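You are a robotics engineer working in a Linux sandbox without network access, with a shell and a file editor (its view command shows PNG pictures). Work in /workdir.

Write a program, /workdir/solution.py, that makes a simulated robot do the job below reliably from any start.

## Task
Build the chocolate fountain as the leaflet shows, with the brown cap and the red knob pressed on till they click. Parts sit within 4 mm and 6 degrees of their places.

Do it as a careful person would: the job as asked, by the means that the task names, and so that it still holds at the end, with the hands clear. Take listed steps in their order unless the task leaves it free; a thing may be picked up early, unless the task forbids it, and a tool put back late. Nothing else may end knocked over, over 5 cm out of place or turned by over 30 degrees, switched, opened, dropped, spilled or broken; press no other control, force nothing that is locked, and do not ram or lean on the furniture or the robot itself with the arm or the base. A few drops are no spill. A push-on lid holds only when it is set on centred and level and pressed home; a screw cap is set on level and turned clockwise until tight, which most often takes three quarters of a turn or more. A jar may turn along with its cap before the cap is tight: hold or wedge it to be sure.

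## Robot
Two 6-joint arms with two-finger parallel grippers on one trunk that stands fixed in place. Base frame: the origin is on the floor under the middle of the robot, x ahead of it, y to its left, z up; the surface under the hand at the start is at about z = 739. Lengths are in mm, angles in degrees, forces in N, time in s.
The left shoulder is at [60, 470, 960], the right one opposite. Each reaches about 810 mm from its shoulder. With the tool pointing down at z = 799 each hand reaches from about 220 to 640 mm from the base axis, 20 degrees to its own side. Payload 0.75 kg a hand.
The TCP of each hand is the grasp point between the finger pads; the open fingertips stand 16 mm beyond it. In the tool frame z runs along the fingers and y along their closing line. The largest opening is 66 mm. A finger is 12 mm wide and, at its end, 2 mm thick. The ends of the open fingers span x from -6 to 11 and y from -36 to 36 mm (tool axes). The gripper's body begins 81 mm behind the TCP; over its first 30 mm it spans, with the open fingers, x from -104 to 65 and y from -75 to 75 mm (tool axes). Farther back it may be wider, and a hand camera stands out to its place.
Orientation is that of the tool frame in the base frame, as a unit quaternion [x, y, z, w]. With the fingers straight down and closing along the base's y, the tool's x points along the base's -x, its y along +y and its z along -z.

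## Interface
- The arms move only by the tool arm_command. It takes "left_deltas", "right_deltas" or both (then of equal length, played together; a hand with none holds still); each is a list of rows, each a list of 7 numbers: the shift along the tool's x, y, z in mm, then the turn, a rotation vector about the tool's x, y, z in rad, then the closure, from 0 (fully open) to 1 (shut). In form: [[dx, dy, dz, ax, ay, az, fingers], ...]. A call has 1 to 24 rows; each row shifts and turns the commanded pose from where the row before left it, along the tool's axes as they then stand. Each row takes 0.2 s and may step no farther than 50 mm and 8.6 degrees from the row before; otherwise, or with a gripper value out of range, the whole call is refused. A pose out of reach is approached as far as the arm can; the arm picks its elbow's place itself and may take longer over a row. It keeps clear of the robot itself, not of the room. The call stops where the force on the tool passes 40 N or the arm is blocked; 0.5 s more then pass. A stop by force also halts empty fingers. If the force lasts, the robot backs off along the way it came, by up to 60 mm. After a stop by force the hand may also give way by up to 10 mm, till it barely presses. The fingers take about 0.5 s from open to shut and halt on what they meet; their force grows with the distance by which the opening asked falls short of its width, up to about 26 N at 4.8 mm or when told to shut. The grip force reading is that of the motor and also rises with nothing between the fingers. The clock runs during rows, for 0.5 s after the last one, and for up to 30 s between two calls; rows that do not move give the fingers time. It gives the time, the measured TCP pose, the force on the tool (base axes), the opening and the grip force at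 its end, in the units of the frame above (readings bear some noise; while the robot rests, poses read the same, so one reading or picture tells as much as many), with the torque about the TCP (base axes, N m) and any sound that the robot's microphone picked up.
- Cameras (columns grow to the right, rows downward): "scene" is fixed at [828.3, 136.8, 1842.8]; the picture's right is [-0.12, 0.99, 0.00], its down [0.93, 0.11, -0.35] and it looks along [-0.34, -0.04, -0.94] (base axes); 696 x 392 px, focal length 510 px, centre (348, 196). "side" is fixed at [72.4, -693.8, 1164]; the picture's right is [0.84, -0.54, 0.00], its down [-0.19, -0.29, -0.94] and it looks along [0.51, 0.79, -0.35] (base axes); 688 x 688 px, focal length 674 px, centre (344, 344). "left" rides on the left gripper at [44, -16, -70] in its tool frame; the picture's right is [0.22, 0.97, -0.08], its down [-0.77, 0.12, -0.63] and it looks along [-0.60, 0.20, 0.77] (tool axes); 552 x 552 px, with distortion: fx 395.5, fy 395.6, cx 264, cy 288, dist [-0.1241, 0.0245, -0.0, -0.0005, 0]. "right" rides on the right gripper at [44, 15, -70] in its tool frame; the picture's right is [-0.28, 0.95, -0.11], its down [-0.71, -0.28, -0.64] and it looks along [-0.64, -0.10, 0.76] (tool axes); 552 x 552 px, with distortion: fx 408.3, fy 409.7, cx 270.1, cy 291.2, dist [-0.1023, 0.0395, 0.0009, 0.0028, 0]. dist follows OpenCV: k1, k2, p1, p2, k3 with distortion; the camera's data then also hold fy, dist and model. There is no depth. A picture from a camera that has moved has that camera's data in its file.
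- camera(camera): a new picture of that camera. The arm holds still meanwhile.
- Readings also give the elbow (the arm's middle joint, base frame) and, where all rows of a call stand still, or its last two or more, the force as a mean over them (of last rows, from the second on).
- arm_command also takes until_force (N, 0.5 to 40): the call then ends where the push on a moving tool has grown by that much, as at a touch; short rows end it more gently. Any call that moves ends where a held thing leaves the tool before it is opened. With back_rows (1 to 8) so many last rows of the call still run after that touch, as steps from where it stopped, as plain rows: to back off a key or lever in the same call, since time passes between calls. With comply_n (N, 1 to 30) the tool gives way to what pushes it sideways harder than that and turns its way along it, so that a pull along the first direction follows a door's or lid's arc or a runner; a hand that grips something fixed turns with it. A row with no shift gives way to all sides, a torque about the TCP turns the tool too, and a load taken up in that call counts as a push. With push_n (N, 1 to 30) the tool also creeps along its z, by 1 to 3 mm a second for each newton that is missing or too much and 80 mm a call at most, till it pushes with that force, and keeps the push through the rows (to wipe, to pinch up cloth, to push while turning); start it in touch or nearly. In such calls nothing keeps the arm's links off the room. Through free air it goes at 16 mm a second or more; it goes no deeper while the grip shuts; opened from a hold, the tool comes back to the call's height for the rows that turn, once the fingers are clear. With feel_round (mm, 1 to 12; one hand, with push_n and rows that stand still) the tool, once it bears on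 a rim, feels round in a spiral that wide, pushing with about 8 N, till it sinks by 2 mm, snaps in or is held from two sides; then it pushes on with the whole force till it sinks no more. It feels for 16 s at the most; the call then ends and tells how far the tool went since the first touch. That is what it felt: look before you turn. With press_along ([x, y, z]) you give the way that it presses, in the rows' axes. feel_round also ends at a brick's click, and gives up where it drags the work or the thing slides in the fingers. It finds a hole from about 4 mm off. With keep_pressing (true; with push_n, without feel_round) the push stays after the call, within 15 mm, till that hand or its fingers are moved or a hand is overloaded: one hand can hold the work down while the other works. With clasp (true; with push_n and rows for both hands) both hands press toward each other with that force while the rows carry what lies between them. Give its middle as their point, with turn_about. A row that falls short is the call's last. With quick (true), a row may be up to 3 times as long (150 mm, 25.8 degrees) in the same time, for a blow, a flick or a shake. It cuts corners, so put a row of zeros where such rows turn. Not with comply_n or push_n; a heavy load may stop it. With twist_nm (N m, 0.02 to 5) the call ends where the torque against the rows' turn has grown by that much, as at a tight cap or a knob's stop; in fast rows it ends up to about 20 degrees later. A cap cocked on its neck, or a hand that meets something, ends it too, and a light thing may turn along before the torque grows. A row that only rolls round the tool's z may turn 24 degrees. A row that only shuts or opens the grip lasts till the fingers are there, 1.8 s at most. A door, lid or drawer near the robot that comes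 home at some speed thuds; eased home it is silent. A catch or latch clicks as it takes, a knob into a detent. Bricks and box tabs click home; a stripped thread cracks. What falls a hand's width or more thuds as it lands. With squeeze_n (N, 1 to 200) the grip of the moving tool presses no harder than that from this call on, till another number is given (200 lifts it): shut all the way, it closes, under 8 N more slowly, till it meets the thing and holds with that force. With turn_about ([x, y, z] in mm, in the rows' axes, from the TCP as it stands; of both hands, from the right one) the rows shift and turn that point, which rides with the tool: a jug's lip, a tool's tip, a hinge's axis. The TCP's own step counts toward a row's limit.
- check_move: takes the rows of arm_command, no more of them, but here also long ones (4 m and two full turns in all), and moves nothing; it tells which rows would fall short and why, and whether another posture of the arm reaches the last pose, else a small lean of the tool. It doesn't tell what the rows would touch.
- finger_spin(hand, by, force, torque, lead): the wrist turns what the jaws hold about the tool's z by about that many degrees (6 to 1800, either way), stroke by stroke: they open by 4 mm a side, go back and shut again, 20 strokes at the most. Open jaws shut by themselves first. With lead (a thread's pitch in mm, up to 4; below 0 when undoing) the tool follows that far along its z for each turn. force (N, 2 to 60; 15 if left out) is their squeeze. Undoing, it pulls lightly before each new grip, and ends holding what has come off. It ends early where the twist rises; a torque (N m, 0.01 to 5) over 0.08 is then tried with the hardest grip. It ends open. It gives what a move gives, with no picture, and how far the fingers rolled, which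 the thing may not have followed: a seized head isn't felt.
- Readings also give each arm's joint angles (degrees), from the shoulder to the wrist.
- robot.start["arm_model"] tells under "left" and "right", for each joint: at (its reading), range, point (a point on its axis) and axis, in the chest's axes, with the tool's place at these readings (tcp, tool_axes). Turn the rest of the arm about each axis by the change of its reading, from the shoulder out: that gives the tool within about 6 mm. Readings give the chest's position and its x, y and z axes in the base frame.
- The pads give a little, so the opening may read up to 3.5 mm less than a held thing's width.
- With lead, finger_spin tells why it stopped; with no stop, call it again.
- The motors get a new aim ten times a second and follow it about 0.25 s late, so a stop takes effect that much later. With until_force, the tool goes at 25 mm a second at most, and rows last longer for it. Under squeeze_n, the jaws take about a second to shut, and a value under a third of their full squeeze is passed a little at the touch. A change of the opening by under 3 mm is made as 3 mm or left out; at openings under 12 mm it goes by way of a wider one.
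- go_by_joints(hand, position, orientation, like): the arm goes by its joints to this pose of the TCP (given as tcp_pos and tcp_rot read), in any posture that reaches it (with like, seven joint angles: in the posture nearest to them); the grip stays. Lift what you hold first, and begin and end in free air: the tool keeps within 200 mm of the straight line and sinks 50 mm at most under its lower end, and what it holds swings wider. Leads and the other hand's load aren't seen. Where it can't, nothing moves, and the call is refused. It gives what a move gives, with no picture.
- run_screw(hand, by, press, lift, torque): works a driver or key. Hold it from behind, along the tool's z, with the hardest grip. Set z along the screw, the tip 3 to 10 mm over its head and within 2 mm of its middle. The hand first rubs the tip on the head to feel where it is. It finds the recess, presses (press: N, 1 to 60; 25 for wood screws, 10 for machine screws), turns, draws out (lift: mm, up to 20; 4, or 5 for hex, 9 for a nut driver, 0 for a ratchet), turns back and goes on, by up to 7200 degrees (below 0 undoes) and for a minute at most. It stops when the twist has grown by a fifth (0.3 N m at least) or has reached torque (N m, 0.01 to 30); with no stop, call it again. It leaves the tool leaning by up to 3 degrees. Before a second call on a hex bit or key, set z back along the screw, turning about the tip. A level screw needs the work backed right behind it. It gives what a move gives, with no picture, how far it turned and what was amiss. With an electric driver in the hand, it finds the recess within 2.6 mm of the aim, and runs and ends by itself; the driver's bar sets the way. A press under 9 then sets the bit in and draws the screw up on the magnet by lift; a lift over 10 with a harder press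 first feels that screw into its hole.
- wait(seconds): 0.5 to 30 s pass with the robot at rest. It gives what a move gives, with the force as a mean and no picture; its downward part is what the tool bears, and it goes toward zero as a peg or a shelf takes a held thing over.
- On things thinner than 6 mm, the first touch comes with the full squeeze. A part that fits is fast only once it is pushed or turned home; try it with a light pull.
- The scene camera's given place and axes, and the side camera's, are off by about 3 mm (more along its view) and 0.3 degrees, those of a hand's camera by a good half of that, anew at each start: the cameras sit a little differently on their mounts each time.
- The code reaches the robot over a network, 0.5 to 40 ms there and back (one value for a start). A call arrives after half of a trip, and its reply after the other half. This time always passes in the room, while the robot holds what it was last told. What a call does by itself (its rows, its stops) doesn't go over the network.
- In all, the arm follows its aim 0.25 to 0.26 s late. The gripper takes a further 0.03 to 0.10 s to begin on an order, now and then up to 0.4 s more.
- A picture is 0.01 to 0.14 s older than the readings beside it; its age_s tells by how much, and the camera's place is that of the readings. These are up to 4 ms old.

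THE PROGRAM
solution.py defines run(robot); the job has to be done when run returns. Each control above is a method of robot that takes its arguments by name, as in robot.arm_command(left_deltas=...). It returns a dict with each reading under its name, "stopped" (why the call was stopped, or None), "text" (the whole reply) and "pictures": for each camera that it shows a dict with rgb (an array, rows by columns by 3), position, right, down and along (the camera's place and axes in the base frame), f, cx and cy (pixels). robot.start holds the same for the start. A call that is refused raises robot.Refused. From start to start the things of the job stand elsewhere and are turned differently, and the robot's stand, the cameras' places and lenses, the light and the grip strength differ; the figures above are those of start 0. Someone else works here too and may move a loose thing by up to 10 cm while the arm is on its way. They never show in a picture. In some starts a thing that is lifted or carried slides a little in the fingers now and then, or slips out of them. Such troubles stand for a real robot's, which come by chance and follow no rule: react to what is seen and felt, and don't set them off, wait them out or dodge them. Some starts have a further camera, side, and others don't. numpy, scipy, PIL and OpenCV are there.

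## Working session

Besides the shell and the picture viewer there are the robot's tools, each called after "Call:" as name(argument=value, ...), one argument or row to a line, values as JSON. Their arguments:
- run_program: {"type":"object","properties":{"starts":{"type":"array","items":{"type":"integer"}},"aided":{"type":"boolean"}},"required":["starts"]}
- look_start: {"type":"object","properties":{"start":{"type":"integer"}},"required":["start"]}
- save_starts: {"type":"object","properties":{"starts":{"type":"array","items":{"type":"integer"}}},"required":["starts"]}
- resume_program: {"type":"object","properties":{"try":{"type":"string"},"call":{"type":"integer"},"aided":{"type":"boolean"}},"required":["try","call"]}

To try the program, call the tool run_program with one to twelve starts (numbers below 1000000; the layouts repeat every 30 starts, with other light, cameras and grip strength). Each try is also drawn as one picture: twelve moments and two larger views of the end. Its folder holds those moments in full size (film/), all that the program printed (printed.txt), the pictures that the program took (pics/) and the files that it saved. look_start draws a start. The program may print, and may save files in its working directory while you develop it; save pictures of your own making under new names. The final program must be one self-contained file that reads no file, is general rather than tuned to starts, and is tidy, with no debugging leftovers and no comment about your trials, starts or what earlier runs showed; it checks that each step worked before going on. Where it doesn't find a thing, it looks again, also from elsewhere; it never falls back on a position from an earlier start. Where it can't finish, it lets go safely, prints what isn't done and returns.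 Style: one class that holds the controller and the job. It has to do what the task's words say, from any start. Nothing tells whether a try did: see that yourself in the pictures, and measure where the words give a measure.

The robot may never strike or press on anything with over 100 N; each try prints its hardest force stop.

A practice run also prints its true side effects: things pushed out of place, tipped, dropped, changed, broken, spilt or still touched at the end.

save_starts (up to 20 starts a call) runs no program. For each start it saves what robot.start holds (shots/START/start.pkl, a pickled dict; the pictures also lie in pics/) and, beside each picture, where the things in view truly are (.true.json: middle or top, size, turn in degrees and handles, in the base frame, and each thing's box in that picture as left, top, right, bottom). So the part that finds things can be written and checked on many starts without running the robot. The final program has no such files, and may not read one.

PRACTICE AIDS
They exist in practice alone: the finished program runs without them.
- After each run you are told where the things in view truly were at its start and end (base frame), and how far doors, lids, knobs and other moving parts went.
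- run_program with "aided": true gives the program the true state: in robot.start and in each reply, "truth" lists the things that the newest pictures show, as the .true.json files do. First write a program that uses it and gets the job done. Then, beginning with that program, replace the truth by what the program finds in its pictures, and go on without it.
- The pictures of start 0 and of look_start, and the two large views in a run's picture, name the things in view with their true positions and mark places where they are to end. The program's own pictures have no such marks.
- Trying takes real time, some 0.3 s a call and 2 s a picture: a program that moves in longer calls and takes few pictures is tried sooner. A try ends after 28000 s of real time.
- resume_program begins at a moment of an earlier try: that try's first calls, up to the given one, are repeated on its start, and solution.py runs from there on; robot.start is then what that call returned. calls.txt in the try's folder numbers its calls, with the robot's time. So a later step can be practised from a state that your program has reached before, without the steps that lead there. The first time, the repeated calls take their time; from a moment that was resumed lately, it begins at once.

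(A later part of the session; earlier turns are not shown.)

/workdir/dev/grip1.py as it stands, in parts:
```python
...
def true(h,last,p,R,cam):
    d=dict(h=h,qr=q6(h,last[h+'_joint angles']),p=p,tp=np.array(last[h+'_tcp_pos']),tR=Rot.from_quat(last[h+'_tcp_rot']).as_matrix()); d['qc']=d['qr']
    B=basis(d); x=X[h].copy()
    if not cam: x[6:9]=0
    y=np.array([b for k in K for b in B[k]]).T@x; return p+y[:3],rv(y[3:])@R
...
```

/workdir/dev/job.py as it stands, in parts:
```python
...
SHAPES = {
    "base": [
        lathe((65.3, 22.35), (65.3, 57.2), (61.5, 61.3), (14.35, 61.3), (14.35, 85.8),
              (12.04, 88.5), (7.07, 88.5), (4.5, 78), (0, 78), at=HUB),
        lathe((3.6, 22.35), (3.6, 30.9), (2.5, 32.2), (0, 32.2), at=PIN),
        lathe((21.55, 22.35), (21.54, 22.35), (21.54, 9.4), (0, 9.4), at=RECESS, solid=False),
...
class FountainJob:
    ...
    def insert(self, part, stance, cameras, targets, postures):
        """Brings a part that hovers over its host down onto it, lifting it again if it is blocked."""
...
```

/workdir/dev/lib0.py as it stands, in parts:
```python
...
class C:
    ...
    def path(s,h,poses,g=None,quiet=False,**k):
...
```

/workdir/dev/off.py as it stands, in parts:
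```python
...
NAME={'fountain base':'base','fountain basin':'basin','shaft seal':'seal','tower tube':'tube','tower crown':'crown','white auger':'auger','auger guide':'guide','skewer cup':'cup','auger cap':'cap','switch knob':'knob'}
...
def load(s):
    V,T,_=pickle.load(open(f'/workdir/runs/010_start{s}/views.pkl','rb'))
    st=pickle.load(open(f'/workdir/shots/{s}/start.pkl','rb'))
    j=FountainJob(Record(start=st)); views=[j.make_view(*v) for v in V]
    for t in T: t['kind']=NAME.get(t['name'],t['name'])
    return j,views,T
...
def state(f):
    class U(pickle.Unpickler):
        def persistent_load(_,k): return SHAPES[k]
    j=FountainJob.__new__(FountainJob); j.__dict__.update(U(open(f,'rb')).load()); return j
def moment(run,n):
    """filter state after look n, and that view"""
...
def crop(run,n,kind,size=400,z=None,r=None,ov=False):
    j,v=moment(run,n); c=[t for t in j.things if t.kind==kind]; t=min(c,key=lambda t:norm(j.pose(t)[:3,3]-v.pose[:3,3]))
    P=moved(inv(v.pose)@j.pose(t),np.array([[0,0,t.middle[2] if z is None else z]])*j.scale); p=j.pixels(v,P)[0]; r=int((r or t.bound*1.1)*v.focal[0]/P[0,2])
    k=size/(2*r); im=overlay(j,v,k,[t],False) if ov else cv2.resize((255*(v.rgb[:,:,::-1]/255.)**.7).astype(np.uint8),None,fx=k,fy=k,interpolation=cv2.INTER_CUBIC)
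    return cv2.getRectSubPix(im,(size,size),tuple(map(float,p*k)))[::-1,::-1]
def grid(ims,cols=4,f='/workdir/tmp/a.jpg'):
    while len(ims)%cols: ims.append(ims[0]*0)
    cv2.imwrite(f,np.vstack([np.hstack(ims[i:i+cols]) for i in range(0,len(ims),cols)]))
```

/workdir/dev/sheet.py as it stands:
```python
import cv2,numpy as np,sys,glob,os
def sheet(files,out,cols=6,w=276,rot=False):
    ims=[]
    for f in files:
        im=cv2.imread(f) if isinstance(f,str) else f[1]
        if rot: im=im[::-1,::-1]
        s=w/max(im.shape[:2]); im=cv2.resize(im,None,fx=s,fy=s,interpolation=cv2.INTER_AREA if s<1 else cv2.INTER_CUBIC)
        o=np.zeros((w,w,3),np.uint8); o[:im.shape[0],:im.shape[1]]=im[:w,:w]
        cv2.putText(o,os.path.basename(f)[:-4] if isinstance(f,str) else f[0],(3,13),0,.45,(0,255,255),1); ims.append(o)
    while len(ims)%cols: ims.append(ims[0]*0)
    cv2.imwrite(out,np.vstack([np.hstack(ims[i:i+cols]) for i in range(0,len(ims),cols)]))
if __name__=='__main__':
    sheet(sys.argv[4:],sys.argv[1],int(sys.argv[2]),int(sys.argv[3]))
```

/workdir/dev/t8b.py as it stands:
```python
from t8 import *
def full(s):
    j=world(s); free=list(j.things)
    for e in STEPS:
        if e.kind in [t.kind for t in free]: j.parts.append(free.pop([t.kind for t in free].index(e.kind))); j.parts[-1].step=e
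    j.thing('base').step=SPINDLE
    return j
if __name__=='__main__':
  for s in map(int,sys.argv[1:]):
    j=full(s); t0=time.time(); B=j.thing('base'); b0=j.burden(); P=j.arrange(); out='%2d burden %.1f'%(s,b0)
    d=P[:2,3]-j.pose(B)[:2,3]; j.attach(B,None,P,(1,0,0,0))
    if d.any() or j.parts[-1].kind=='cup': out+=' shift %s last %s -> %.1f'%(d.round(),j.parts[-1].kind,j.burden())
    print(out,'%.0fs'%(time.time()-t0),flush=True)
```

```bash
cd /workdir/dev; export OMP_NUM_THREADS=1; python lg.py 032:21 42 153 | cut -c1-900; echo; python lg.py 032:7 42 114 | cut -c1-900;  python lg.py 032:7 470 490 | cut -c1-600
```

```text
MAKE_ROOM @42
TAKE @42 basin hand=left cost=0.09 drop=0.00 heading=-30 rise=35 gap=29 tilt=0 #45 l: basin 0.89 #47 l: basin 0.90
CLOSE_ON @49 left basin #51 l: basin 0.85 #53 l: basin 0.92
TRUE basin [-87. 175.4 28.3] tilt 2 yaw 32 est [-85.2 176.2 28.7] tilt 1.2
SET_DOWN @53 basin ([280. 0. 733.], [280. 0. 732.5], [280. -30. 732.5], [250. 0. 732.5], [250. -30. 732.5]) #55 l: basin 0.90 (31.9|-4.4,-8.8) (17.5|-1.1,-2.2) (10.1|0.3,-0.8) (10.1|0.3,-0.8) (8.8|0.3,1.4) (4.7|-0.4,1.) (1.5|0.,-0.5) (0.2|-0.3,0.2) (-0.3|-0.5,1.2 F6) -> sink False <#64 gap 28.9 0.1 heard: thud, thud> #66 l: basin BAD 0.12
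TAKE @66 long spacer hand=right cost=0.05 drop=0.00 heading=57 rise=35 gap=66.00 tilt=23 #69 r: long spacer 0.88 #72 r: long spacer 0.91
CLOSE_ON @75 right long spacer #77 r: long spacer 0.91 #79 r: long spacer 0.91
TRUE long spacer [-115.8 -57. 28.1] tilt 0 yaw 23 est [-116.7 -56.5 28.1] tilt 0.3
SET_DOWN @79 long spacer ([430. 0. 732.5], [430. 0. 733.2], [430. -30. 733.2], [310. 150. 733.2], [280. -150. 733.2]) #81 r: long spacer 0.94 (29.2|3.6,0.4) (23.8|-0.3,1.3) (13.0|-0.9,-0.7) (8.8|-0.4,-0.2) (8.8|-0.4,-0.2) (6.7|-0.2,-0.2) (1.2|1.1,1.4) (-0.3|-0.,-0.1) (-0.1|-0.7,-1.1 F5) -> sink False #92 r: long spacer 0.88
TAKE @92 short spacer hand=left cost=0.00 drop=0.00 heading=-33 rise=35 gap=66.00 tilt=7 #95 l: spacer 0.91 #97 l: spacer 0.87
CLOSE_ON @99 left short spacer #101 l: spacer 0.87 #103 l: spacer 0.88
TRUE short spacer [-120.7 39. 33.5] tilt 0 yaw 4 est [-120.9 40.5 33.5] tilt 0.0
SET_DOWN @103 short spacer ([310. 150. 733.6], [310. 150. 733.2], [280. -150. 733.2], [280. 150. 733.2], [340. 180. 733.2]) #105 l: spacer 0.90 (30.3|-2.6,-9.3) (18.9|0.8,-3.3) (8.5|-0.2,-0.9) (8.5|-0.2,-0.9) (5.9|0.3,-0.5) (4.4|-1.9,2.4) (0.7|0.1,-0.4) (-2.2|0.3,-0.8) (-6.1|1.3,-1.4) (-8.4|-0.2,-0.1) (-12.1|0.2,-0.7) (-15.1|0.2,-0.8) (-18.1|0.7,-0.2) (-19.9|-0.7,2.) <#119 gap 65.1 0.1 heard: thud, thud> #121 l: spacer BAD 0.14
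DRAW_BASE @121 [509.7 118.6 733.]
TAKE @121 base hand=left cost=1.79 gap=56 rise=0 #123 l:  #125 l: 
CLOSE_ON @131 left base #133 l: 
TRUE base [37.6 -26.3 0.3] tilt 0 yaw 0 est [37.5 -26.3 0.1] tilt 0.1 #149 l: 
INSTALL @149 basin
TAKE @149 basin hand=left cost=0.05 drop=0.00 heading=-60 rise=35 gap=29 tilt=0 #151 l: basin BAD 0.13
STUCK in take it is not where it was
LOCATE @153 basin


MAKE_ROOM @42
TAKE @42 knob hand=right cost=0.01 drop=0.00 heading=36 rise=35 gap=56.60 tilt=15 #45 r: knob 0.86 #47 r: knob 0.87
CLOSE_ON @49 right knob #51 r: knob 0.90 #53 r: knob 0.92
TRUE knob [-77.2 -57. 33.6] tilt 0 yaw 17 est [-77.8 -56.9 34.1] tilt 1.1
SET_DOWN @53 knob ([340. 30. 738.8], [340. 30. 738.5], [310. 30. 738.5], [340. 60. 738.5], [310. 60. 738.5]) #55 r: knob 0.94 (41.8|-1.9,4.4) (31.1|-2.4,-0.7) (20.1|-0.6,-1.6) (11.2|-1.1,-2.2) (11.2|-1.1,-2.2) (7.5|0.3,0.6) (2.6|1.7,3.1) (0.8|-0.5,-1.8) (-0.7|-0.8,-2.1) (-0.7|-0.7,-2.1 F4) -> sink False #67 r: knob 0.84
TAKE @67 medium tier hand=right cost=0.05 drop=0.00 heading=81 rise=35 gap=66.00 tilt=-7 #69 r: medium tier 0.87 #72 r: medium tier 0.91
CLOSE_ON @74 right medium tier #76 r: medium tier 0.90 #78 r: medium tier 0.90
TRUE medium tier [37.1 -247.3 27.9] tilt 0 yaw 5 est [35.6 -248.1 28.] tilt 0.3
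SET_DOWN @78 medium tier ([250. -30. 738.5], [250. -30. 738.8], [250. -60. 738.8], [280. -120. 738.8], [280. 120. 738.8]) #80 r: medium tier 0.89 (44.2|-4.9,-1.1) (33.6|-2.2,-0.4) (20.9|0.3,1.) (10.3|0.2,-0.1) (10.3|0.2,-0.1) (5.5|1.,0.5) (1.5|2.2,2.2) (0.5|-0.,0.) (0.5|-0.,0. F7) -> sink False <#90 gap 66.1 0.1 heard: thud, thud> #91 r: medium tier BAD 0.09
DRAW_BASE @91 [455.5 -53.9 738.8]
TAKE @91 base hand=right cost=2.58 gap=56 rise=0 #93 r:  #95 r: 
CLOSE_ON @97 right base #99 r: 
TRUE base [-8.8 -45. -0.4] tilt 0 yaw 0 est [-8.9 -45.1 -0.1] tilt 0.2 #114 r: 
INSTALL @114 basin
TAKE @114 basin hand=left cost=0.04 drop=0.00 heading=-42 rise=35 gap=29 tilt=0
 (-80.7|1.6,0.4) #474 r: tube 0.74 #475 l: tube 0.88 -> likeliest 0.77 -> seated True
TRUE short spacer [-0.8 -0.8 125.5] tilt 0 yaw 22 est [-1.3 -0.6 125.5] tilt 1.0
TRUE short spacer [-0.8 -0.8 125.5] tilt 0 yaw 22 est [-1.3 -0.6 125.5] tilt 1.0
INSTALL @475 medium tier
TAKE @475 medium tier hand=right cost=0.31 drop=0.00 heading=-171 rise=35 gap=66.00 tilt=30 #478 r: medium tier BAD 0.09
STUCK in take it is not where it was
END calls 480 t 610.0
```

View /workdir/runs/032_start21/film.png

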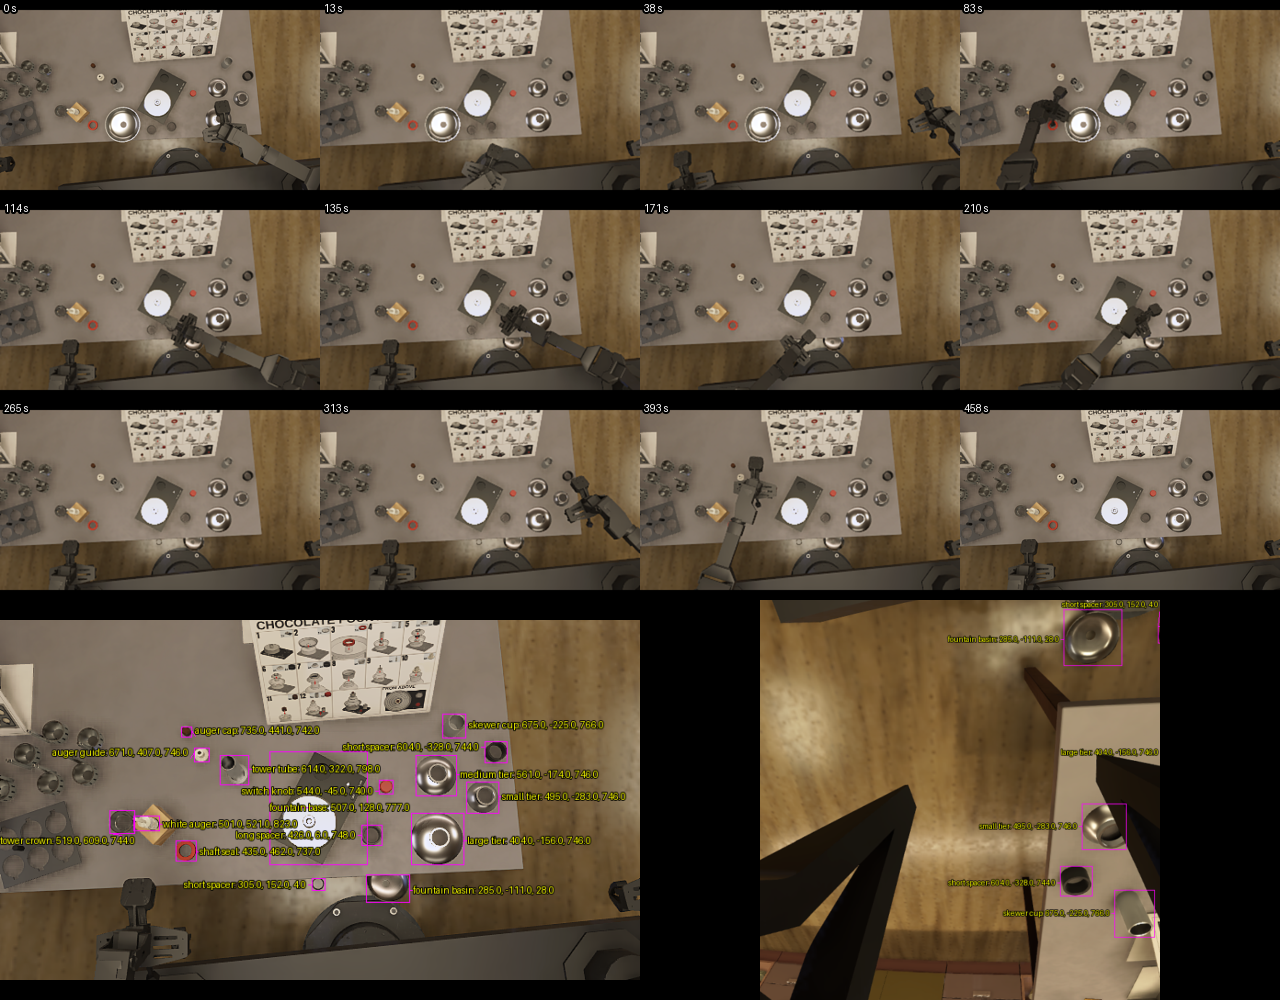

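```bash
cd /workdir; cat src/c_find.py; cd dev; python lg.py 032:4 593 632 | cut -c1-1200; python lg.py 032:1 87 164 | cut -c1-1500
```

```text
    # ------------------------------------------------------------ finding things

    def prepare(self, views):
        """Lays each view's edges out on level planes, and notes which cells of the table it shows."""
        cells = np.stack(np.meshgrid(*(np.arange(5, 2 * n, 10) for n in GRID_SHAPE), [20], indexing="ij"), -1)
        cells = cells[:, :, 0] + np.r_[GRID_CORNER, self.table]
        for view in views:
            self.place_view(view)
            view.screens = self.screens(view)
            along = np.c_[-np.sin(view.edge_angles), np.cos(view.edge_angles)]
            rays, beside = self.rays(view, view.edge_pixels), self.rays(view, view.edge_pixels + along)
            fingers = [screen for screen in view.screens if screen.thing is None]
            kept = (unit(rays)[:, Z] < -0.3) & self.unhidden(rays @ view.pose[:3, :3] * 130, fingers)
            view.slopes = rays[kept, :2] / -rays[kept, 2:]
            view.steps = beside[kept, :2] / -beside[kept, 2:] - view.slopes
            view.weights = norm(view.steps, axis=1) * np.minimum(1, view.edge_strength[kept] / (5 * view.grain))
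            seen = moved(inv(view.pose), cells.reshape(-1, 3))
            shown = self.in_frame(view, self.pixels(view, seen))
            shown[shown] = self.unhidden(seen[shown], view.screens)
            view.cover = shown.reshape(cells.shape[:2]).astype(np.float32)

    def propose(self, kind, views, count, blur=1.0):
        """Places on the table that the edges' votes for the thing's circles favour."""
        votes = np.zeros(np.prod(GRID_SHAPE))
        for view, (radius, height) in product(views, np.array(LOOKS[kind].circles) * self.scale):
            drop = view.pose[Z, 3] - self.table - height
            edges, along = view.pose[:2, 3] + view.slopes * drop, unit(view.steps)
            for sign, slide in product((-1, 1), LOOKS[kind].slides):
                centres = edges + along[:, ::-1] * (sign, -sign) * radius + along * slide
                cells = np.rint((centres - GRID_CORNER) / 2).astype(int)
                inside = ((cells >= 0) & (cells < GRID_SHAPE)).all(1)
                np.add.at(votes, np.ravel_multi_index(cells[inside].T, GRID_SHAPE),
                          view.weights[inside] * drop / radius)
        cover = cv2.resize(sum(view.cover for view in views), GRID_SHAPE[::-1])
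        votes = votes.reshape(GRID_SHAPE)
        votes = (cv2.GaussianBlur(votes, (0, 0), blur) - cv2.GaussianBlur(votes, (0, 0), 4 * blur))
        votes *= (cover > 0.3) / (cover + 1.5)
        peaks = np.argwhere((votes == cv2.dilate(votes, np.ones((7, 7)))) & (votes > 0))
        places = peaks[np.argsort(-votes[tuple(peaks.T)])] * 2.0 + GRID_CORNER
        for thing in self.things:
            if thing.carrier is None:
                columns = shift(*places.T[..., None], self.table + np.arange(3, 30, 4))[..., :3, 3]
                places = places[self.distance(thing, moved(inv(self.pose(thing)), columns)).min(1) > 6]
        return places[:count]

    def fit_on_table(self, thing, views, reach=4.0, tolerance=1.2):
        """Slides a thing to where its outline fits all views best, and scores it."""
        slides = np.array(list(product(np.linspace(-reach, reach, 9), repeat=2)))
        pose = self.pose(thing)
        total, weight = np.full(len(slides), 0.1), 0.5
        for view in views:
            relative = inv(view.pose) @ pose
            outline = self.outline(view, thing, relative, view.screens)
            if outline:
                pixels, normals, flow = self.draw(view, outline, relative)
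                flows = np.moveaxis(flow[..., :3] @ (slides @ pose[:2, :3]).T, -1, 0)
                total += outline.share * self.edge_fit(view, pixels + flows, normals, tolerance).mean(1)
                weight += outline.share
        thing.local = shift(*slides[total.argmax()]) @ thing.local
        thing.score = total.max() / weight
        return thing.score

    def colour(self, thing, views):
        """Brightness and redness of a thing against the table round it."""
        profile = thing.pieces[0].profile
        spots = np.array([(26, thing.height)]) if profile is None else (profile[1:] + profile[:-1]) / 2
        circle = turn(Z, np.arange(0, 360, 15))
        ratios = []
        for view in views:
            relative = inv(view.pose) @ self.pose(thing)
            own = moved(circle, np.insert(spots, 1, 0, 1)).reshape(-1, 3)
            own = own[~self.piece_hides(thing.pieces[0], own, inv(relative)[:3, 3] / self.scale)]
            middle = moved(self.pose(thing), thing.middle[None])[0]
            around = circle[:, :3, X] * (thing.bound + 12) + (*middle[:2], self.table)
            colours = []
            for seen in (moved(relative, own * self.scale), moved(inv(view.pose), around)):
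                pixels = self.pixels(view, seen)
                column, row = np.rint(pixels[self.in_frame(view, pixels) & self.unhidden(seen, view.screens)]).T
                if len(row) > 10:
                    colours.append(np.median(view.rgb[row.astype(int), column.astype(int)], axis=0) + 4.0)
            if len(colours) == 2:
                ratios.append(colours[0] / colours[1])
        if not ratios:
            return np.full(2, np.nan)
        red, green, blue = np.median(ratios, axis=0)
        return np.array([(red + green + blue) / 3, 2 * red / (green + blue)])

    def candidates(self, kind, views, count):
        """Upright things of this kind that the views may show, with their scores."""
        looks, found = LOOKS[kind], []
        for place in self.propose(kind, views, count, 2.0 if looks.yaws else 1.0):
            things = [self.new_thing(kind, shift(*place) @ turn(Z, yaw) @ shift(*-np.array(looks.centre)))
                      for yaw in looks.yaws or [0]]
            found.append(max(things, key=lambda thing: self.fit_on_table(thing, views, 6.0, 2.5)))
            self.fit_on_table(found[-1], views, 2.0, 2.5 if looks.yaws else 1.2)
        return found

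    def find_leaflet(self, views):
        """The leaflet with its stand, as a wedge behind the plane that its print lies in; or None."""
        sift, features, points = cv2.SIFT_create(800), [], [np.empty((0, 3))]
        for view in views:
            keys, codes = sift.detectAndCompute(cv2.cvtColor(view.rgb, cv2.COLOR_RGB2GRAY), None)
            if len(keys) > 10:
                features.append((view.pose[:3, 3], unit(self.rays(view, np.array([key.pt for key in keys]))), codes))
        for (eye, rays, codes), (other_eye, other_rays, other_codes) in combinations(features, 2):
            baseline = other_eye - eye
            if 60 < norm(baseline) < 330:
                pairs = [(best.queryIdx, best.trainIdx) for best, second in
                         cv2.BFMatcher().knnMatch(codes, other_codes, k=2) if best.distance < 0.8 * second.distance]
                first, second = np.array(pairs, int).reshape(-1, 2).T
                across = np.cross(rays[first], other_rays[second])
                depth = (np.cross(baseline, other_rays[second]) * across).sum(1) / (across ** 2).sum(1)
                met = (np.abs(unit(across) @ baseline) < 2) & (depth > 100) & (depth < 800)
                points.append((eye - (0, 0, self.table) + depth[:, None] * rays[first])[met])
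        points = np.vstack(points)
        points = points[points[:, Z] > 15]
        if len(points) < 150:
            return None
        triples = points[np.random.default_rng(0).integers(len(points), size=(3, 400))]
        normals = unit(np.cross(triples[1] - triples[0], triples[2] - triples[0]))
        on_plane = (np.abs(points @ normals.T - (triples[0] * normals).sum(1)) < 3) & (np.abs(normals[:, X]) > 0.5)
        points = points[on_plane[:, on_plane.sum(0).argmax()]]
        if len(points) < 100:
            return None
        normal = np.linalg.svd(points - points.mean(0), full_matrices=False)[2][2]
        frame = turn(Z, np.arctan(normal[Y] / normal[X]) / DEG)
        slope = np.tan(np.arcsin(abs(normal[Z])))
        x, y, z = moved(inv(frame), points).T
        dense = np.sort(y[(np.abs(y - y[:, None]) < 15).sum(1) > 8])
        sheet = max(np.split(dense, np.flatnonzero(np.diff(dense) > 90) + 1), key=len)
        if len(sheet) < 60:
            return None
        right, left = np.percentile(sheet, (0.3, 99.7)) + (-22, 28)
        sides, height = (right - left, 0), max(0.68 * (left - right), np.percentile(z, 99) + 30)
        wedge = convex(*product((0, 300), sides, (0,)), *product((slope * height, 220), sides, (height,)))
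        return self.new_thing("leaflet", frame @ shift(np.median(x - slope * z), left), [wedge])

    def find(self, kind, views):
        """The best candidate of this kind on a place that no other thing takes, or None."""
        found = []
        others = [(thing, inv(self.pose(thing))) for thing in self.things]
        for thing in self.candidates(kind, views, 16):
            if thing.score < 0.45:
                continue
            inside = (turn(Z, np.arange(0, 360, 15))[:, None, :3, X] * np.linspace(0, thing.radius - 4, 20)[:, None])
            inside = moved(self.pose(thing), np.vstack([inside.reshape(-1, 3) + (0, 0, z) for z in (3, 8, 20)]))
            if all(self.distance(other, moved(inverse, inside)).min() > 0.5 for other, inverse in others):
                colour, (low, high) = self.colour(thing, views), LOOKS[kind].colour.T
                thing.score -= np.nan_to_num(np.abs(colour - np.clip(colour, low, high)).sum(), nan=0.2)
                found.append(thing)
        return max((thing for thing in found if thing.score > 0.45), key=lambda thing: thing.score, default=None)

    def thing(self, kind):
        return next(thing for thing in self.things if thing.kind == kind)

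    def picture(self, camera):
        return self.make_view(camera, self.robot.camera(camera=camera)["pictures"][camera], self.reading)

    def study_all(self, views):
        for view in views:
            self.study(view, [thing for thing in self.things if thing.kind in LOOKS])
        self.prepare(views)

    def find_base(self, overviews, views):
        """Takes as the base the first candidate that the hands' views bear out."""
        state, cov = self.state, self.cov
        for source in overviews + views:
            self.state, self.cov, self.things = state, cov, []
            self.prepare([source])
            base = max(self.candidates("base", [source], 4), key=lambda thing: thing.score, default=None)
            if base is None or base.score < 0.4:
                continue
            self.state = state.copy()
            for spread in ((15, 0, 0, 3), (8, 0, 0, 2)):
                self.cov, self.things, matches = cov.copy(), [], []
                self.adopt(base, spread)
                self.prepare(views)
                outlines = [self.outline(view, base, inv(view.pose) @ self.pose(base), view.screens) for view in views]
                for i in np.argsort([-outline.share if outline else 0 for outline in outlines]):
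                    matches += filter(None, self.study(views[i], [base]))
            if len(matches) > 2 and np.mean([match.score for match in matches]) > 0.55:
                return
        raise Stuck("the base is not to be seen")

    def map_table(self, overviews, views):
        """Finds every thing of the job, and calibrates the arms on them. Gives the kinds not found."""
        for view in views[::3]:
            self.calibrate_mount(view)
        self.find_base(overviews, views)
        self.prepare(views)
        missing = []
        for kind in list(LOOKS)[1:]:
            for _ in range(max(1, sum(entry.kind == kind for entry in STEPS))):
                thing = self.find(kind, views)
                if thing:
                    self.adopt(thing, (4, 0, 0, 4 * (kind == "block")))
                else:
                    missing.append(kind)
            if kind == "knob":
                self.study_all(views)
                leaflet = self.find_leaflet(views)
                if leaflet:
                    self.adopt(leaflet, (0, 0, 0, 0))
                else:
                    missing.append("leaflet")
        self.study_all(views)
        return missing

    def find_spin(self, thing, views):
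        """Turns the auger about its axis till its flight fits the views."""
        merits, spins = np.zeros(24), turn(Z, np.arange(24) * 15)
        for view in views:
            self.place_view(view)
            screens = self.screens(view)
            for i, relative in enumerate(inv(view.pose) @ self.pose(thing) @ spins):
                outline = self.outline(view, thing, relative, screens)
                if outline:
                    merits[i] += self.edge_fit(view, *self.draw(view, outline, relative)[:2], 2.0).sum()
        thing.local = thing.local @ spins[merits.argmax()]

    def survey(self):
        """Looks over the whole table, if need be a second time from other places."""
        for hand in HANDS:
            self.mounts[hand] = inv(self.read_pose(hand)) @ self.picture(hand).given
        for hand in sorted(HANDS, key=lambda hand: -SIDE[hand] * self.tool(hand)[Y, 3]):
            self.park(hand)
        overviews = [self.picture(camera) for camera in ("scene", "side") if camera in self.robot.start["pictures"]]
        views, state, cov = [], self.state, self.cov
        for ahead, aside in ((0, 0), (45, 60)):
            for hand in HANDS:
                for x, y, tilt in SURVEY:
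                    self.travel(hand, self.overhead(hand, x + ahead, y + aside, tilt + ahead / 5))
                    views.append(self.picture(hand))
            self.state, self.cov, self.things = state.copy(), cov.copy(), []
            try:
                missing = self.map_table(overviews, views)
            except Stuck:
                self.state, self.cov, self.things, missing = state, cov, [], ["base"]
            if not missing:
                break
        else:
            raise Stuck("not found: " + ", ".join(missing))
        auger = self.new_thing("auger", self.thing("block").local @ shift(z=6))
        self.find_spin(auger, views)
        self.adopt(auger, (1, 0.3, 1, 10))
        free = list(self.things)
        for entry in STEPS:
            self.parts.append(free.pop([thing.kind for thing in free].index(entry.kind)))
            self.parts[-1].step = entry
        self.thing("base").step = SPINDLE
 #593 r: tube 0.80 -> likeliest 0.84 -> seated True
TRUE small tier [-0.2 0.1 171.4] tilt 1 yaw 6 est [-0.1 -0.2 172.1] tilt 0.8
TRUE small tier [-0.2 0.1 171.4] tilt 1 yaw 6 est [-0.1 -0.2 172.1] tilt 0.8
INSTALL @593 crown
TAKE @593 crown hand=right cost=0.44 drop=0.00 heading=105 rise=35 gap=66.00 tilt=38 #596 r: crown 0.79 #599 r: crown 0.92
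CLOSE_ON @601 right crown #603 r: crown 0.78 #605 r: crown BAD 0.35 sp5 su14 [-0.4 2.3 3.] [5. 0.8] -> likeliest 0.44
TRUE crown [-103.1 -461. 29.2] tilt 22 yaw 23 est [-99. -465.2 32.5] tilt 0.6
PUT @605 crown #608 r: crown BAD 0.31 sp7 su10 [-1.4 4.6 1.6] [6.8 2.2]; tube 0.74 -> likeliest 0.49 #610 l: crown BAD 0.80 sp3 su40 [-2.2 8.1 -1.7] [21.1 5.9]; tube 0.78 #611 r: crown BAD 0.36 sp7 su18 [-1.6 6.6 1.3] [10.6 3.1]; tube 0.74 -> likeliest 0.43 (27.2|2.9,1.9) (23.7|-0.9,-0.2) (16.7|-0.9,-0.3) (12.9|0.1,-0.4) #615 l: crown 0.55 sp3 su12 [-0.7 0.2 2.] [6.2 4.6]; tube 0.66 #616 r: crown BAD 0.26; tube 0.72 -> likeliest 0.78 (11.4|-5.4,-7.6) (11.8|2.5,4.6) (7.0|3.7,6.1) #619 l: crown 0.81 sp0 su15 [0. -0.1 -0.9] [0.1 -0.]; tube 0.57 #620 r: crown 0.77; tube 0.77 (6.5|4.,6.1) (-1.2|7.8,10.5 F4)
MOVED tower tube [453. 39. 881.] [455. 43. 881.] 3
MOVED short spacer [454. 41. 915.] [457. 44. 916.] 3
MOVED small tier [454. 41. 927.] [457. 45. 928.] 2 (-11.0|7.9,11.4 F8) #623 l: crown BAD 0.27; tube 0.43 #624 r: crown BAD 0.26; tube 0.49 -> likeliest 0.37 (-11.1|7.9,11.)
MOVED auger cap [342. -62. 752.] [360. -98. 746.] 0 #628 l: tube 0.59 #629 r: tube 0.80 -> likeliest 0.40
STUCK in seated it hasn't stayed on
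STUCK in put it hasn't stayed on
LOCATE @632 crown
 #87 l:  -> likeliest 0.81 -> seated True
TRUE basin [1.2 -0.2 61.9] tilt 0 yaw 13 est [0.6 -0.3 62.1] tilt 0.1
TRUE basin [1.2 -0.2 61.9] tilt 0 yaw 13 est [0.6 -0.3 62.1] tilt 0.1
INSTALL @87 seal
TAKE @87 seal hand=left cost=0.06 drop=0.00 heading=-6 rise=35 gap=35 tilt=-40 #91 l: seal 0.95 #94 l: seal 0.97
CLOSE_ON @99 left seal #101 l: seal 0.94 #103 l: seal 0.96
TRUE seal [-112.9 540.4 32.2] tilt 1 yaw 26 est [-113.2 539.7 31.3] tilt 0.8
PUT @103 seal #106 l: seal 0.94 #108 r: seal 0.86 #109 l: seal 0.91 (28.8|-2.9,-1.3) (26.3|-3.6,-1.3) (16.5|-0.1,-1.4) (14.6|0.1,-1.4) (10.7|0.5,-1.4) #114 r: seal 0.77 #115 l: seal 0.72 -> likeliest 0.87 (10.6|0.8,-0.8) (9.3|0.3,0.2) (6.6|0.2,0.3) #118 r: seal 0.82 #119 l: seal 0.88 (6.5|0.2,0.1) (4.9|0.2,0.6) (0.9|-0.,-0.5) (1.0|-1.1,-0.3) (-3.4|1.,-0.3) #124 r: seal 0.78 #125 l: seal 0.94 (-3.6|1.,-0.1) #130 r:  #131 l:  -> likeliest 0.86 -> seated False
TRUE seal [-1.9 -1.3 85.7] tilt 3 yaw 4 est [-1.9 -1.3 85.] tilt 2.6
TAMP @131 left seal 18
PRESS @140 left [527.1 -62. 832.] [-4.5 0. 16.] 10 18 J J
MOVED fountain base [552. -27. 788.] [541. -16. 788.] 0
MOVED fountain basin [533. -68. 826.] [521. -56. 821.] 0 #161 r: base BAD 0.13 #162 l: base BAD 0.08 -> likeliest 0.24
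STUCK in seated it hasn't stayed on
STUCK in put it hasn't stayed on
LOCATE @164 seal
MOVED shaft seal [424. 458. 781.] [290. 451. 992.] 39
```

```bash
cd /workdir/dev; export OMP_NUM_THREADS=1; grep -n -E "#1(2[5-9]|[3-5][0-9]|6[0-3]) " ../runs/032_start1/log.txt | cut -c1-150; cat > /tmp/v.py <<'E'
import sys; sys.path.insert(0,'/workdir/dev')
from off import *
ims=[crop('032:1',n,'seal',r=60) for n in (130,131)]+[cv2.resize(moment('032:1',n)[1].rgb[:,:,::-1],(400,400)) for n in (161,162)]
ims+=[crop('032:4',n,'crown',r=55) for n in (603,605,615,623)]
grid(ims)
j=state('/workdir/runs/032_start4/end.pkl'); print([t for t in j.truth if 'crown' in t['name']])
E
python /tmp/v.py; ls ../runs/032_start4/film | tail -3
```

```text
294:   #125 look l: base -; seal 0.94 sh0.58 sp1 su1 [ 0.  -0.1  0.2] [-0.3 -0.1]
298:   #126 t173 l 3r [508.1 -75.2 846.1] F [ 4.5 -3.6  1.8] gap 8.3 33.3   
299:   #127 t174 l 2r [502.5 -79.7 846.1] F [ 2.  -2.4  0.1] gap 23.4 0.0   
301:   #128 t176 l 8r [483.6 -34.7 878.3] F [ 6.3 -5.7 -2.1] gap 23.4 0.1   
302:   #129 t177 l 3r [487.9 -43.8 891.1] F [-7.1  6.  -0.4] gap 23.4 0.1   
305:   #130 look r: base 0.71 sh0.42 sp0 su0 [-0. -0.  0.] [-0. -0.]
306:   #131 look l: base -
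313:   #132 t180 l 6r [519.8 -63.5 861.5] F [-7.7  6.4  0.8] gap 23.4 0.0   
314:   #133 t180 l 2r [523.9 -67.9 865.8] F [-8.2  8.3  0.2] gap 23.4 0.0   
316:   #134 t182 l 2r [525.6 -68.  866.3] F [ 0.6 -0.7  1.1] gap 33.3 0.0   
318:   #135 t182 l 1r [524.9 -67.7 862.1] F [-3.9  4.   0.5] gap 33.3 0.1   
319:   #136 t183 l 1r [522.9 -67.5 855.7] F [-6.4  5.4  0.3] gap 33.3 0.2   
320:   #137 t184 l 1r [523.8 -68.8 858.3] F [-7.6  8.2  0.8] gap 33.3 0.1   
321:   #138 t184 l 1r [524.1 -69.  858.5] F [-2.3  1.5  0.8] gap 33.3 0.1   
322:   #139 t185 l 1r [524.7 -68.2 858.3] F [-6.2  5.3  0.4] gap 33.3 0.0   
323:   #140 t186 l 1r [523.6 -67.3 857.4] F [-5.1  5.5 -0.3] gap 33.3 0.1   
326:   #141 t187 l 2r [525.8 -67.8 856.9] F [-8.   7.9  1.2] gap 33.3 0.0   
327:   #142 t188 l 2r [526.3 -67.4 855.2] F [-5.7  5.2  1.3] gap 33.3 0.1   
328:   #143 t189 l 2r [528.4 -67.7 856.3] F [ 0.5 -1.   2.1] gap 33.3 0.1   
329:   #144 t190 l 2r [527.3 -66.5 853.2] F [-7.5  6.1  3.2] gap 33.3 0.4   
330:   #145 t190 l 2r [527.7 -67.1 852.6] F [ 2.9 -2.6  5.1] gap 33.0 0.2   
331:   #146 t191 l 2r [528.1 -66.9 851.9] F [ 4.2 -3.3  5.1] gap 33.0 0.1   
332:   #147 t192 l 2r [527.8 -66.7 851.9] F [0.8 0.  3.8] gap 33.3 0.2   
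333:   #148 t193 l 2r [527.8 -66.5 851.8] F [-5.5  4.   5.8] gap 33.3 0.2   
334:   #149 t194 l 2r [528.  -66.6 851.5] F [ 3.7 -2.8  9.9] gap 33.0 0.1   
335:   #150 t196 l 6r [527.9 -66.5 851.5] F [ 5.4 -5.7 10.4] gap 33.5 1.1   
336:   #151 t198 l 6r [528.  -66.5 851.2] F [ 9.5 -9.6 11.9] gap 33.5 1.1   
338:   #152 t201 l 16r [528.  -62.8 846. ] F [ 5.9 -5.1 11.5] gap 33.3 0.1   
339:   #153 t203 l 5r [528.4 -62.6 845.3] F [ 0.8  0.6 14.8] gap 33.0 0.0   
340:   #154 t204 l 5r [529.3 -62.3 843.7] F [ 3.2 -0.4 17.9] gap 32.5 0.1   
342:   #155 t208 l 16r [529.2 -62.  843.5] F [-1.4  3.  17.3] gap 32.8 0.1   
343:   #156 t210 l 6r [529.4 -62.4 843.4] F [ 5.3  0.2 22.3] gap 32.8 0.0   
344:   #157 t211 l 3r [529.2 -61.8 843.7] F [-1.5  0.5  1.7] gap 32.8 0.0   
345:   #158 t212 l 2r [529.3 -61.8 843.8] F [-1.   0.5  1.9] gap 33.0 0.0   
349:   #159 t214 l 8r [511.8 -13.7 877.5] F [ 6.7 -7.  -1.8] gap 33.3 0.0   
350:   #160 t216 l 4r [517.1 -24.7 888.6] F [-8.1  5.   0.1] gap 33.3 0.0   
353:   #161 look r: base BAD 0.13 sh0.41 sp0 su0 [ 0. -0. -0.] [-0.  0.]
354:   #162 look l: base BAD 0.08 sh0.14 sp1 su0 [ 0.2 -0.2 -0.1] [-0. -0.]
359:   #163 t217 l 2r [517.2 -24.9 888.6] F [-6.2  6.2  0.4] gap 33.3 0.0   
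[{'name': 'tower crown', 'centre': [366.0, -100.0, 749.0], 'size': [55.0, 58.0, 26.0], 'yaw': -131.0, 'tilt': 180, 'foot_top_z': [736.0, 761.0]}]
09_773s.png
10_862s.png
11_970s.png
```

View /workdir/tmp/a.jpg

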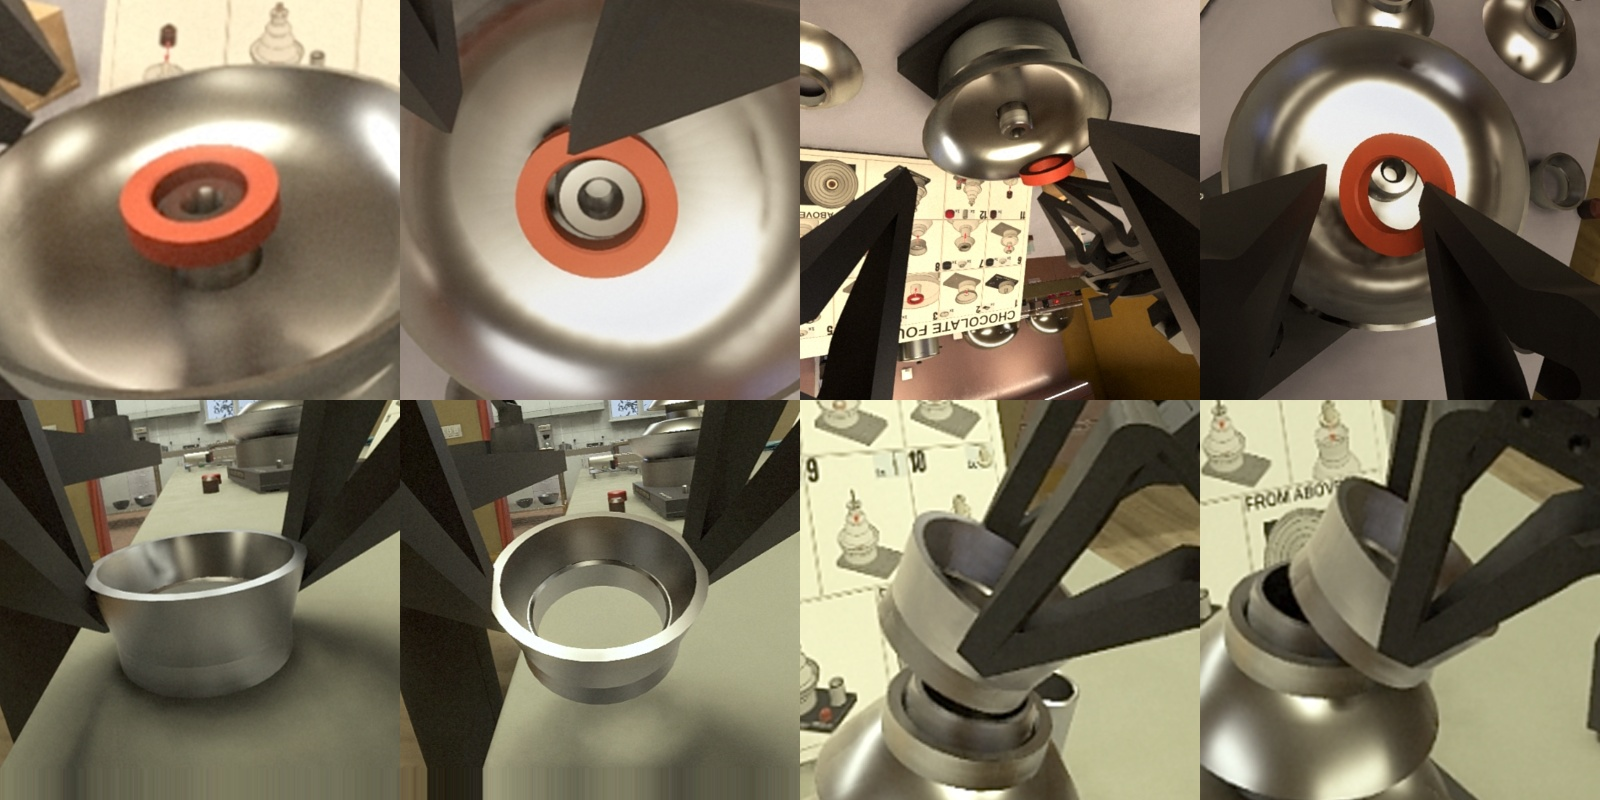

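```bash
cd /workdir/dev; export OMP_NUM_THREADS=1; grep -E "#(9[6-9]|10[0-6]) " ../runs/032_start6/log.txt | cut -c1-190; cat > swing.py <<'E'
import glob,re,collections,sys
D=collections.defaultdict(list)
for f in sorted(glob.glob('/workdir/runs/*/log.txt')):
    if f.split('/')[3][:3]<(sys.argv[1] if len(sys.argv)>1 else '020'): continue
    cur=None
    for l in open(f):
        m=re.match(r'TAKE @\d+ (.*?) hand.* tilt=(\S+)',l)
        if m: cur=m.groups()
        m=re.match(r' +TRUE (.*?) \[.*?\] tilt (\S+)',l)
        if m and cur and cur[0]==m.group(1): D[cur[0]].append((int(cur[1]),int(float(m.group(2))))); cur=None
for k,v in D.items(): print(k,len(v),[x for x in v if x[1]>2 or k=='crown'])
E
python swing.py; cat > /tmp/v.py <<'E'
import sys,json,glob; sys.path.insert(0,'/workdir/dev')
from off import *
for s in range(30):
    T={}
    for f in glob.glob(f'/workdir/shots/{s}/pics/*.true.json'):
        J=json.load(open(f)); J=J if isinstance(J,list) else J['things']
        for t in J: T[t['name'],tuple(t['centre'])]=t
    job=[t for t in T.values() if NAME.get(t['name'],t['name']) in SHAPES]; oth=[t for t in T.values() if t not in job]
    H=ConvexHull([t['centre'][:2] for t in job]).equations
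    print(s,len(job),[(t['name'][:12],int((H[:,:2]@t['centre'][:2]+H[:,2]).max()-max(t['size'][:2])/2)) for t in oth if (H[:,:2]@t['centre'][:2]+H[:,2]).max()-max(t['size'][:2])/2<60],end='; ')
E
python /tmp/v.py; cat t8c.py ed.py
```

```text
   #96 t136 l 2r [438.8 520.3 758.6] F [1.6 1.5 2.5] gap 34.7 0.0   
   #97 t136 l 1r [439.5 520.1 757.8] F [2.5 0.9 4.5] gap 34.7 0.1   
   #98 t137 l 1r [440.4 520.7 756.7] F [ 0.6 -0.1 13.6] gap 34.7 0.1   
   #99 t138 l 1r [441.7 520.8 755.4] F [ 1.8  0.5 17.7] gap 34.7 0.0   
   #100 t139 l 1r [441.8 520.6 755.3] F [ 5.3  1.1 21.5] gap 34.7 0.0   
   #101 t139 l 1r [441.7 520.5 755.3] F [10.5  2.1 24.1] gap 34.7 0.1   
   #102 t140 l 1r [442.  520.4 754.2] F [12.7  2.4 28.7] gap 34.7 0.0   
   #103 t141 l 1r [441.9 520.9 754.2] F [13.8  2.1 34.5] gap 34.7 0.2   
   #104 t142 l 2r [441.8 520.2 754.7] F [ 1.6 -0.6  2.3] gap 8.5 32.9  stopped in row 1 (left hand): the force on the tool passed its limit at 50 N (the readings are from after the stop); th
   #105 look l: base -; seal 0.95 sh0.65 sp13 su8 [8.3 1.1 0.3] [-0.6 -0.3]
   #106 t143 l 5r [443.  520.7 791.3] F [ 4.4  0.4 -2.5] gap 8.5 32.6   
basin 21 []
seal 16 []
tube 14 []
long spacer 13 []
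large tier 12 []
short spacer 24 []
medium tier 12 []
small tier 11 []
crown 11 [(38, 1), (38, 0), (53, 1), (30, 1), (38, 0), (38, 1), (23, 1), (15, 0), (45, 1), (38, 22), (45, 1)]
auger 10 []
guide 11 []
cap 11 []
cup 9 []
knob 11 []
base 1 []
0 16 []; 1 16 []; 2 16 []; 3 16 []; 4 16 []; 5 16 []; 6 16 []; 7 16 []; 8 16 []; 9 16 []; 10 16 []; 11 16 []; 12 16 []; 13 16 []; 14 16 []; 15 16 []; 16 16 []; 17 16 []; 18 16 []; 19 16 []; 20 16 []; 21 16 []; 22 16 []; 23 16 []; 24 16 []; 25 16 []; 26 16 []; 27 16 []; 28 16 []; 29 16 []; from t8b import *
for s in map(int,sys.argv[1:]):
    j=full(s); out=['%2d'%s]; t0=time.time()
    def put_by(part,limit=np.inf):
        c,st,spot=j.plan(part,early=True)
        if c<limit-1: out.append('{%s %.0f>%.0f %s %d,%d}'%(part.kind,limit,c,st.hand[0],*spot[:2,3])); j.attach(part,None,spot,(1,0,0,0))
    def draw_base(P): out.append('BASE%s'%(P-j.pose(j.thing('base')))[:2,3].round()); j.attach(j.thing('base'),None,P,(1,0,0,0))
    j.put_by=put_by; j.draw_base=draw_base; j.make_room(); out.append('%.0fs'%(time.time()-t0))
    for part in j.parts:
        for _ in range(3):
            c,st,spot=j.plan(part)
            if spot is None: break
            out.append('[%s %s>%d,%d]'%(part.kind,st.hand[0],*spot[:2,3])); j.attach(part,None,spot,(1,0,0,0))
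        out.append('FAIL %s%s'%(part.kind,j.pose(part)[:2,3].round()) if c>99 else '%s%d'%(st.hand[0],np.degrees(np.arctan2(st.grip[0,2],-st.grip[2,2])))+('!%.0f'%c if c>4 else ''))
        j.attach(part,j.thing('base'),shift(*j.seat(part.step)),(1,1,1,0))
    print(*out,flush=True)
import glob
def rep(a,b,n=1):
    hit=0
    for f in glob.glob('/workdir/src/*.py'):
        s=open(f).read(); hit+=s.count(a)
    assert hit==n or (n==0 and hit),(hit,a)
    for f in glob.glob('/workdir/src/*.py'):
        s=open(f).read(); open(f,'w').write(s.replace(a,b))
def method(name,new):
    """replaces a method (with its decorator) by the new text"""
    import re
    for f in glob.glob('/workdir/src/*.py'):
        s=open(f).read(); m=re.search(r'(    @\w+\n)?    def %s\(.*?\n(?=\n    def |\n    @|\n    # --|\n\ndef |\Z)'%name,s,re.S)
        if m:
            open(f,'w').write(s[:m.start()]+new.lstrip('\n')+s[m.end()+(not new):]); return
    raise KeyError(name)
```

```bash
cd /workdir/dev; export OMP_NUM_THREADS=1; grep -A22 "TAKE @90" ../runs/032_start6/log.txt | cut -c1-150; cat > /tmp/v.py <<'E'
import sys; sys.path.insert(0,'/workdir/dev')
from off import *
import os
ns=[int(os.path.basename(f)[:3]) for f in sorted(glob.glob('/workdir/runs/032_start6/ov/*.pkl'))]
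grid([crop('032:6',n,'seal',r=50,ov=True) for n in ns if 90<n<109][:4])
E
python /tmp/v.py; for f in ../runs/03[12]*/log.txt; do awk '/^TAKE/{t=$3" "$4" "$NF;on=1;m=0} /CLOSE_ON/{if(on&&m>7)printf "%s F%d; ",t,m;on=0} on&&/ F \[/{s=$0;sub(/.* F \[/,"",s);sub(/\].*/,"",s);split(s,a," ");if(a[3]+0>m)m=a[3]+0}' $f; done
```

```text
TAKE @90 seal hand=left cost=0.00 drop=0.00 heading=12 rise=35 gap=35 tilt=-20
  TRAVEL @90 right [  8.4 -29.3 127.6   0.8  81.7   0.9] 66.00
   #91 t128 r 17r [ 261.  -436.2 1015.2] F [3.6 1.8 1.8] gap 66.0 0.1   
  TRAVEL @91 left [ 8.4 36.5 89.5 -1.2 75.1 -4. ] 35
   #92 t133 l 21r [454.2 519.2 810.9] F [0.3 0.5 2.6] gap 34.7 0.2   
   #93 look l: base -; seal 0.92 sh0.98 sp3 su2 [ 1.4  0.2 -0.5] [-0. -0.]
  REACH @93 left [446.7 522.  772.3] 3.00 2
   #94 t135 l 5r [441.9 520.4 771.7] F [0.9 0.3 1.4] gap 34.7 0.0   
  -> reach True
   #95 look l: base -; seal 0.96 sh0.84 sp4 su1 [-0.6  0.2 -0.3] [-0.  0.]
  REACH @95 left [440.7 521.1 757.1] 2.00 2
   #96 t136 l 2r [438.8 520.3 758.6] F [1.6 1.5 2.5] gap 34.7 0.0   
   #97 t136 l 1r [439.5 520.1 757.8] F [2.5 0.9 4.5] gap 34.7 0.1   
  -> reach True
  REACH @97 left [438.7 520.7 751.5] 1.00
   #98 t137 l 1r [440.4 520.7 756.7] F [ 0.6 -0.1 13.6] gap 34.7 0.1   
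   #99 t138 l 1r [441.7 520.8 755.4] F [ 1.8  0.5 17.7] gap 34.7 0.0   
   #100 t139 l 1r [441.8 520.6 755.3] F [ 5.3  1.1 21.5] gap 34.7 0.0   
   #101 t139 l 1r [441.7 520.5 755.3] F [10.5  2.1 24.1] gap 34.7 0.1   
   #102 t140 l 1r [442.  520.4 754.2] F [12.7  2.4 28.7] gap 34.7 0.0   
   #103 t141 l 1r [441.9 520.9 754.2] F [13.8  2.1 34.5] gap 34.7 0.2   
  -> reach False
  CLOSE_ON @103 left seal
seal hand=left tilt=-20 F8; seal hand=left tilt=-20 F34; 
```

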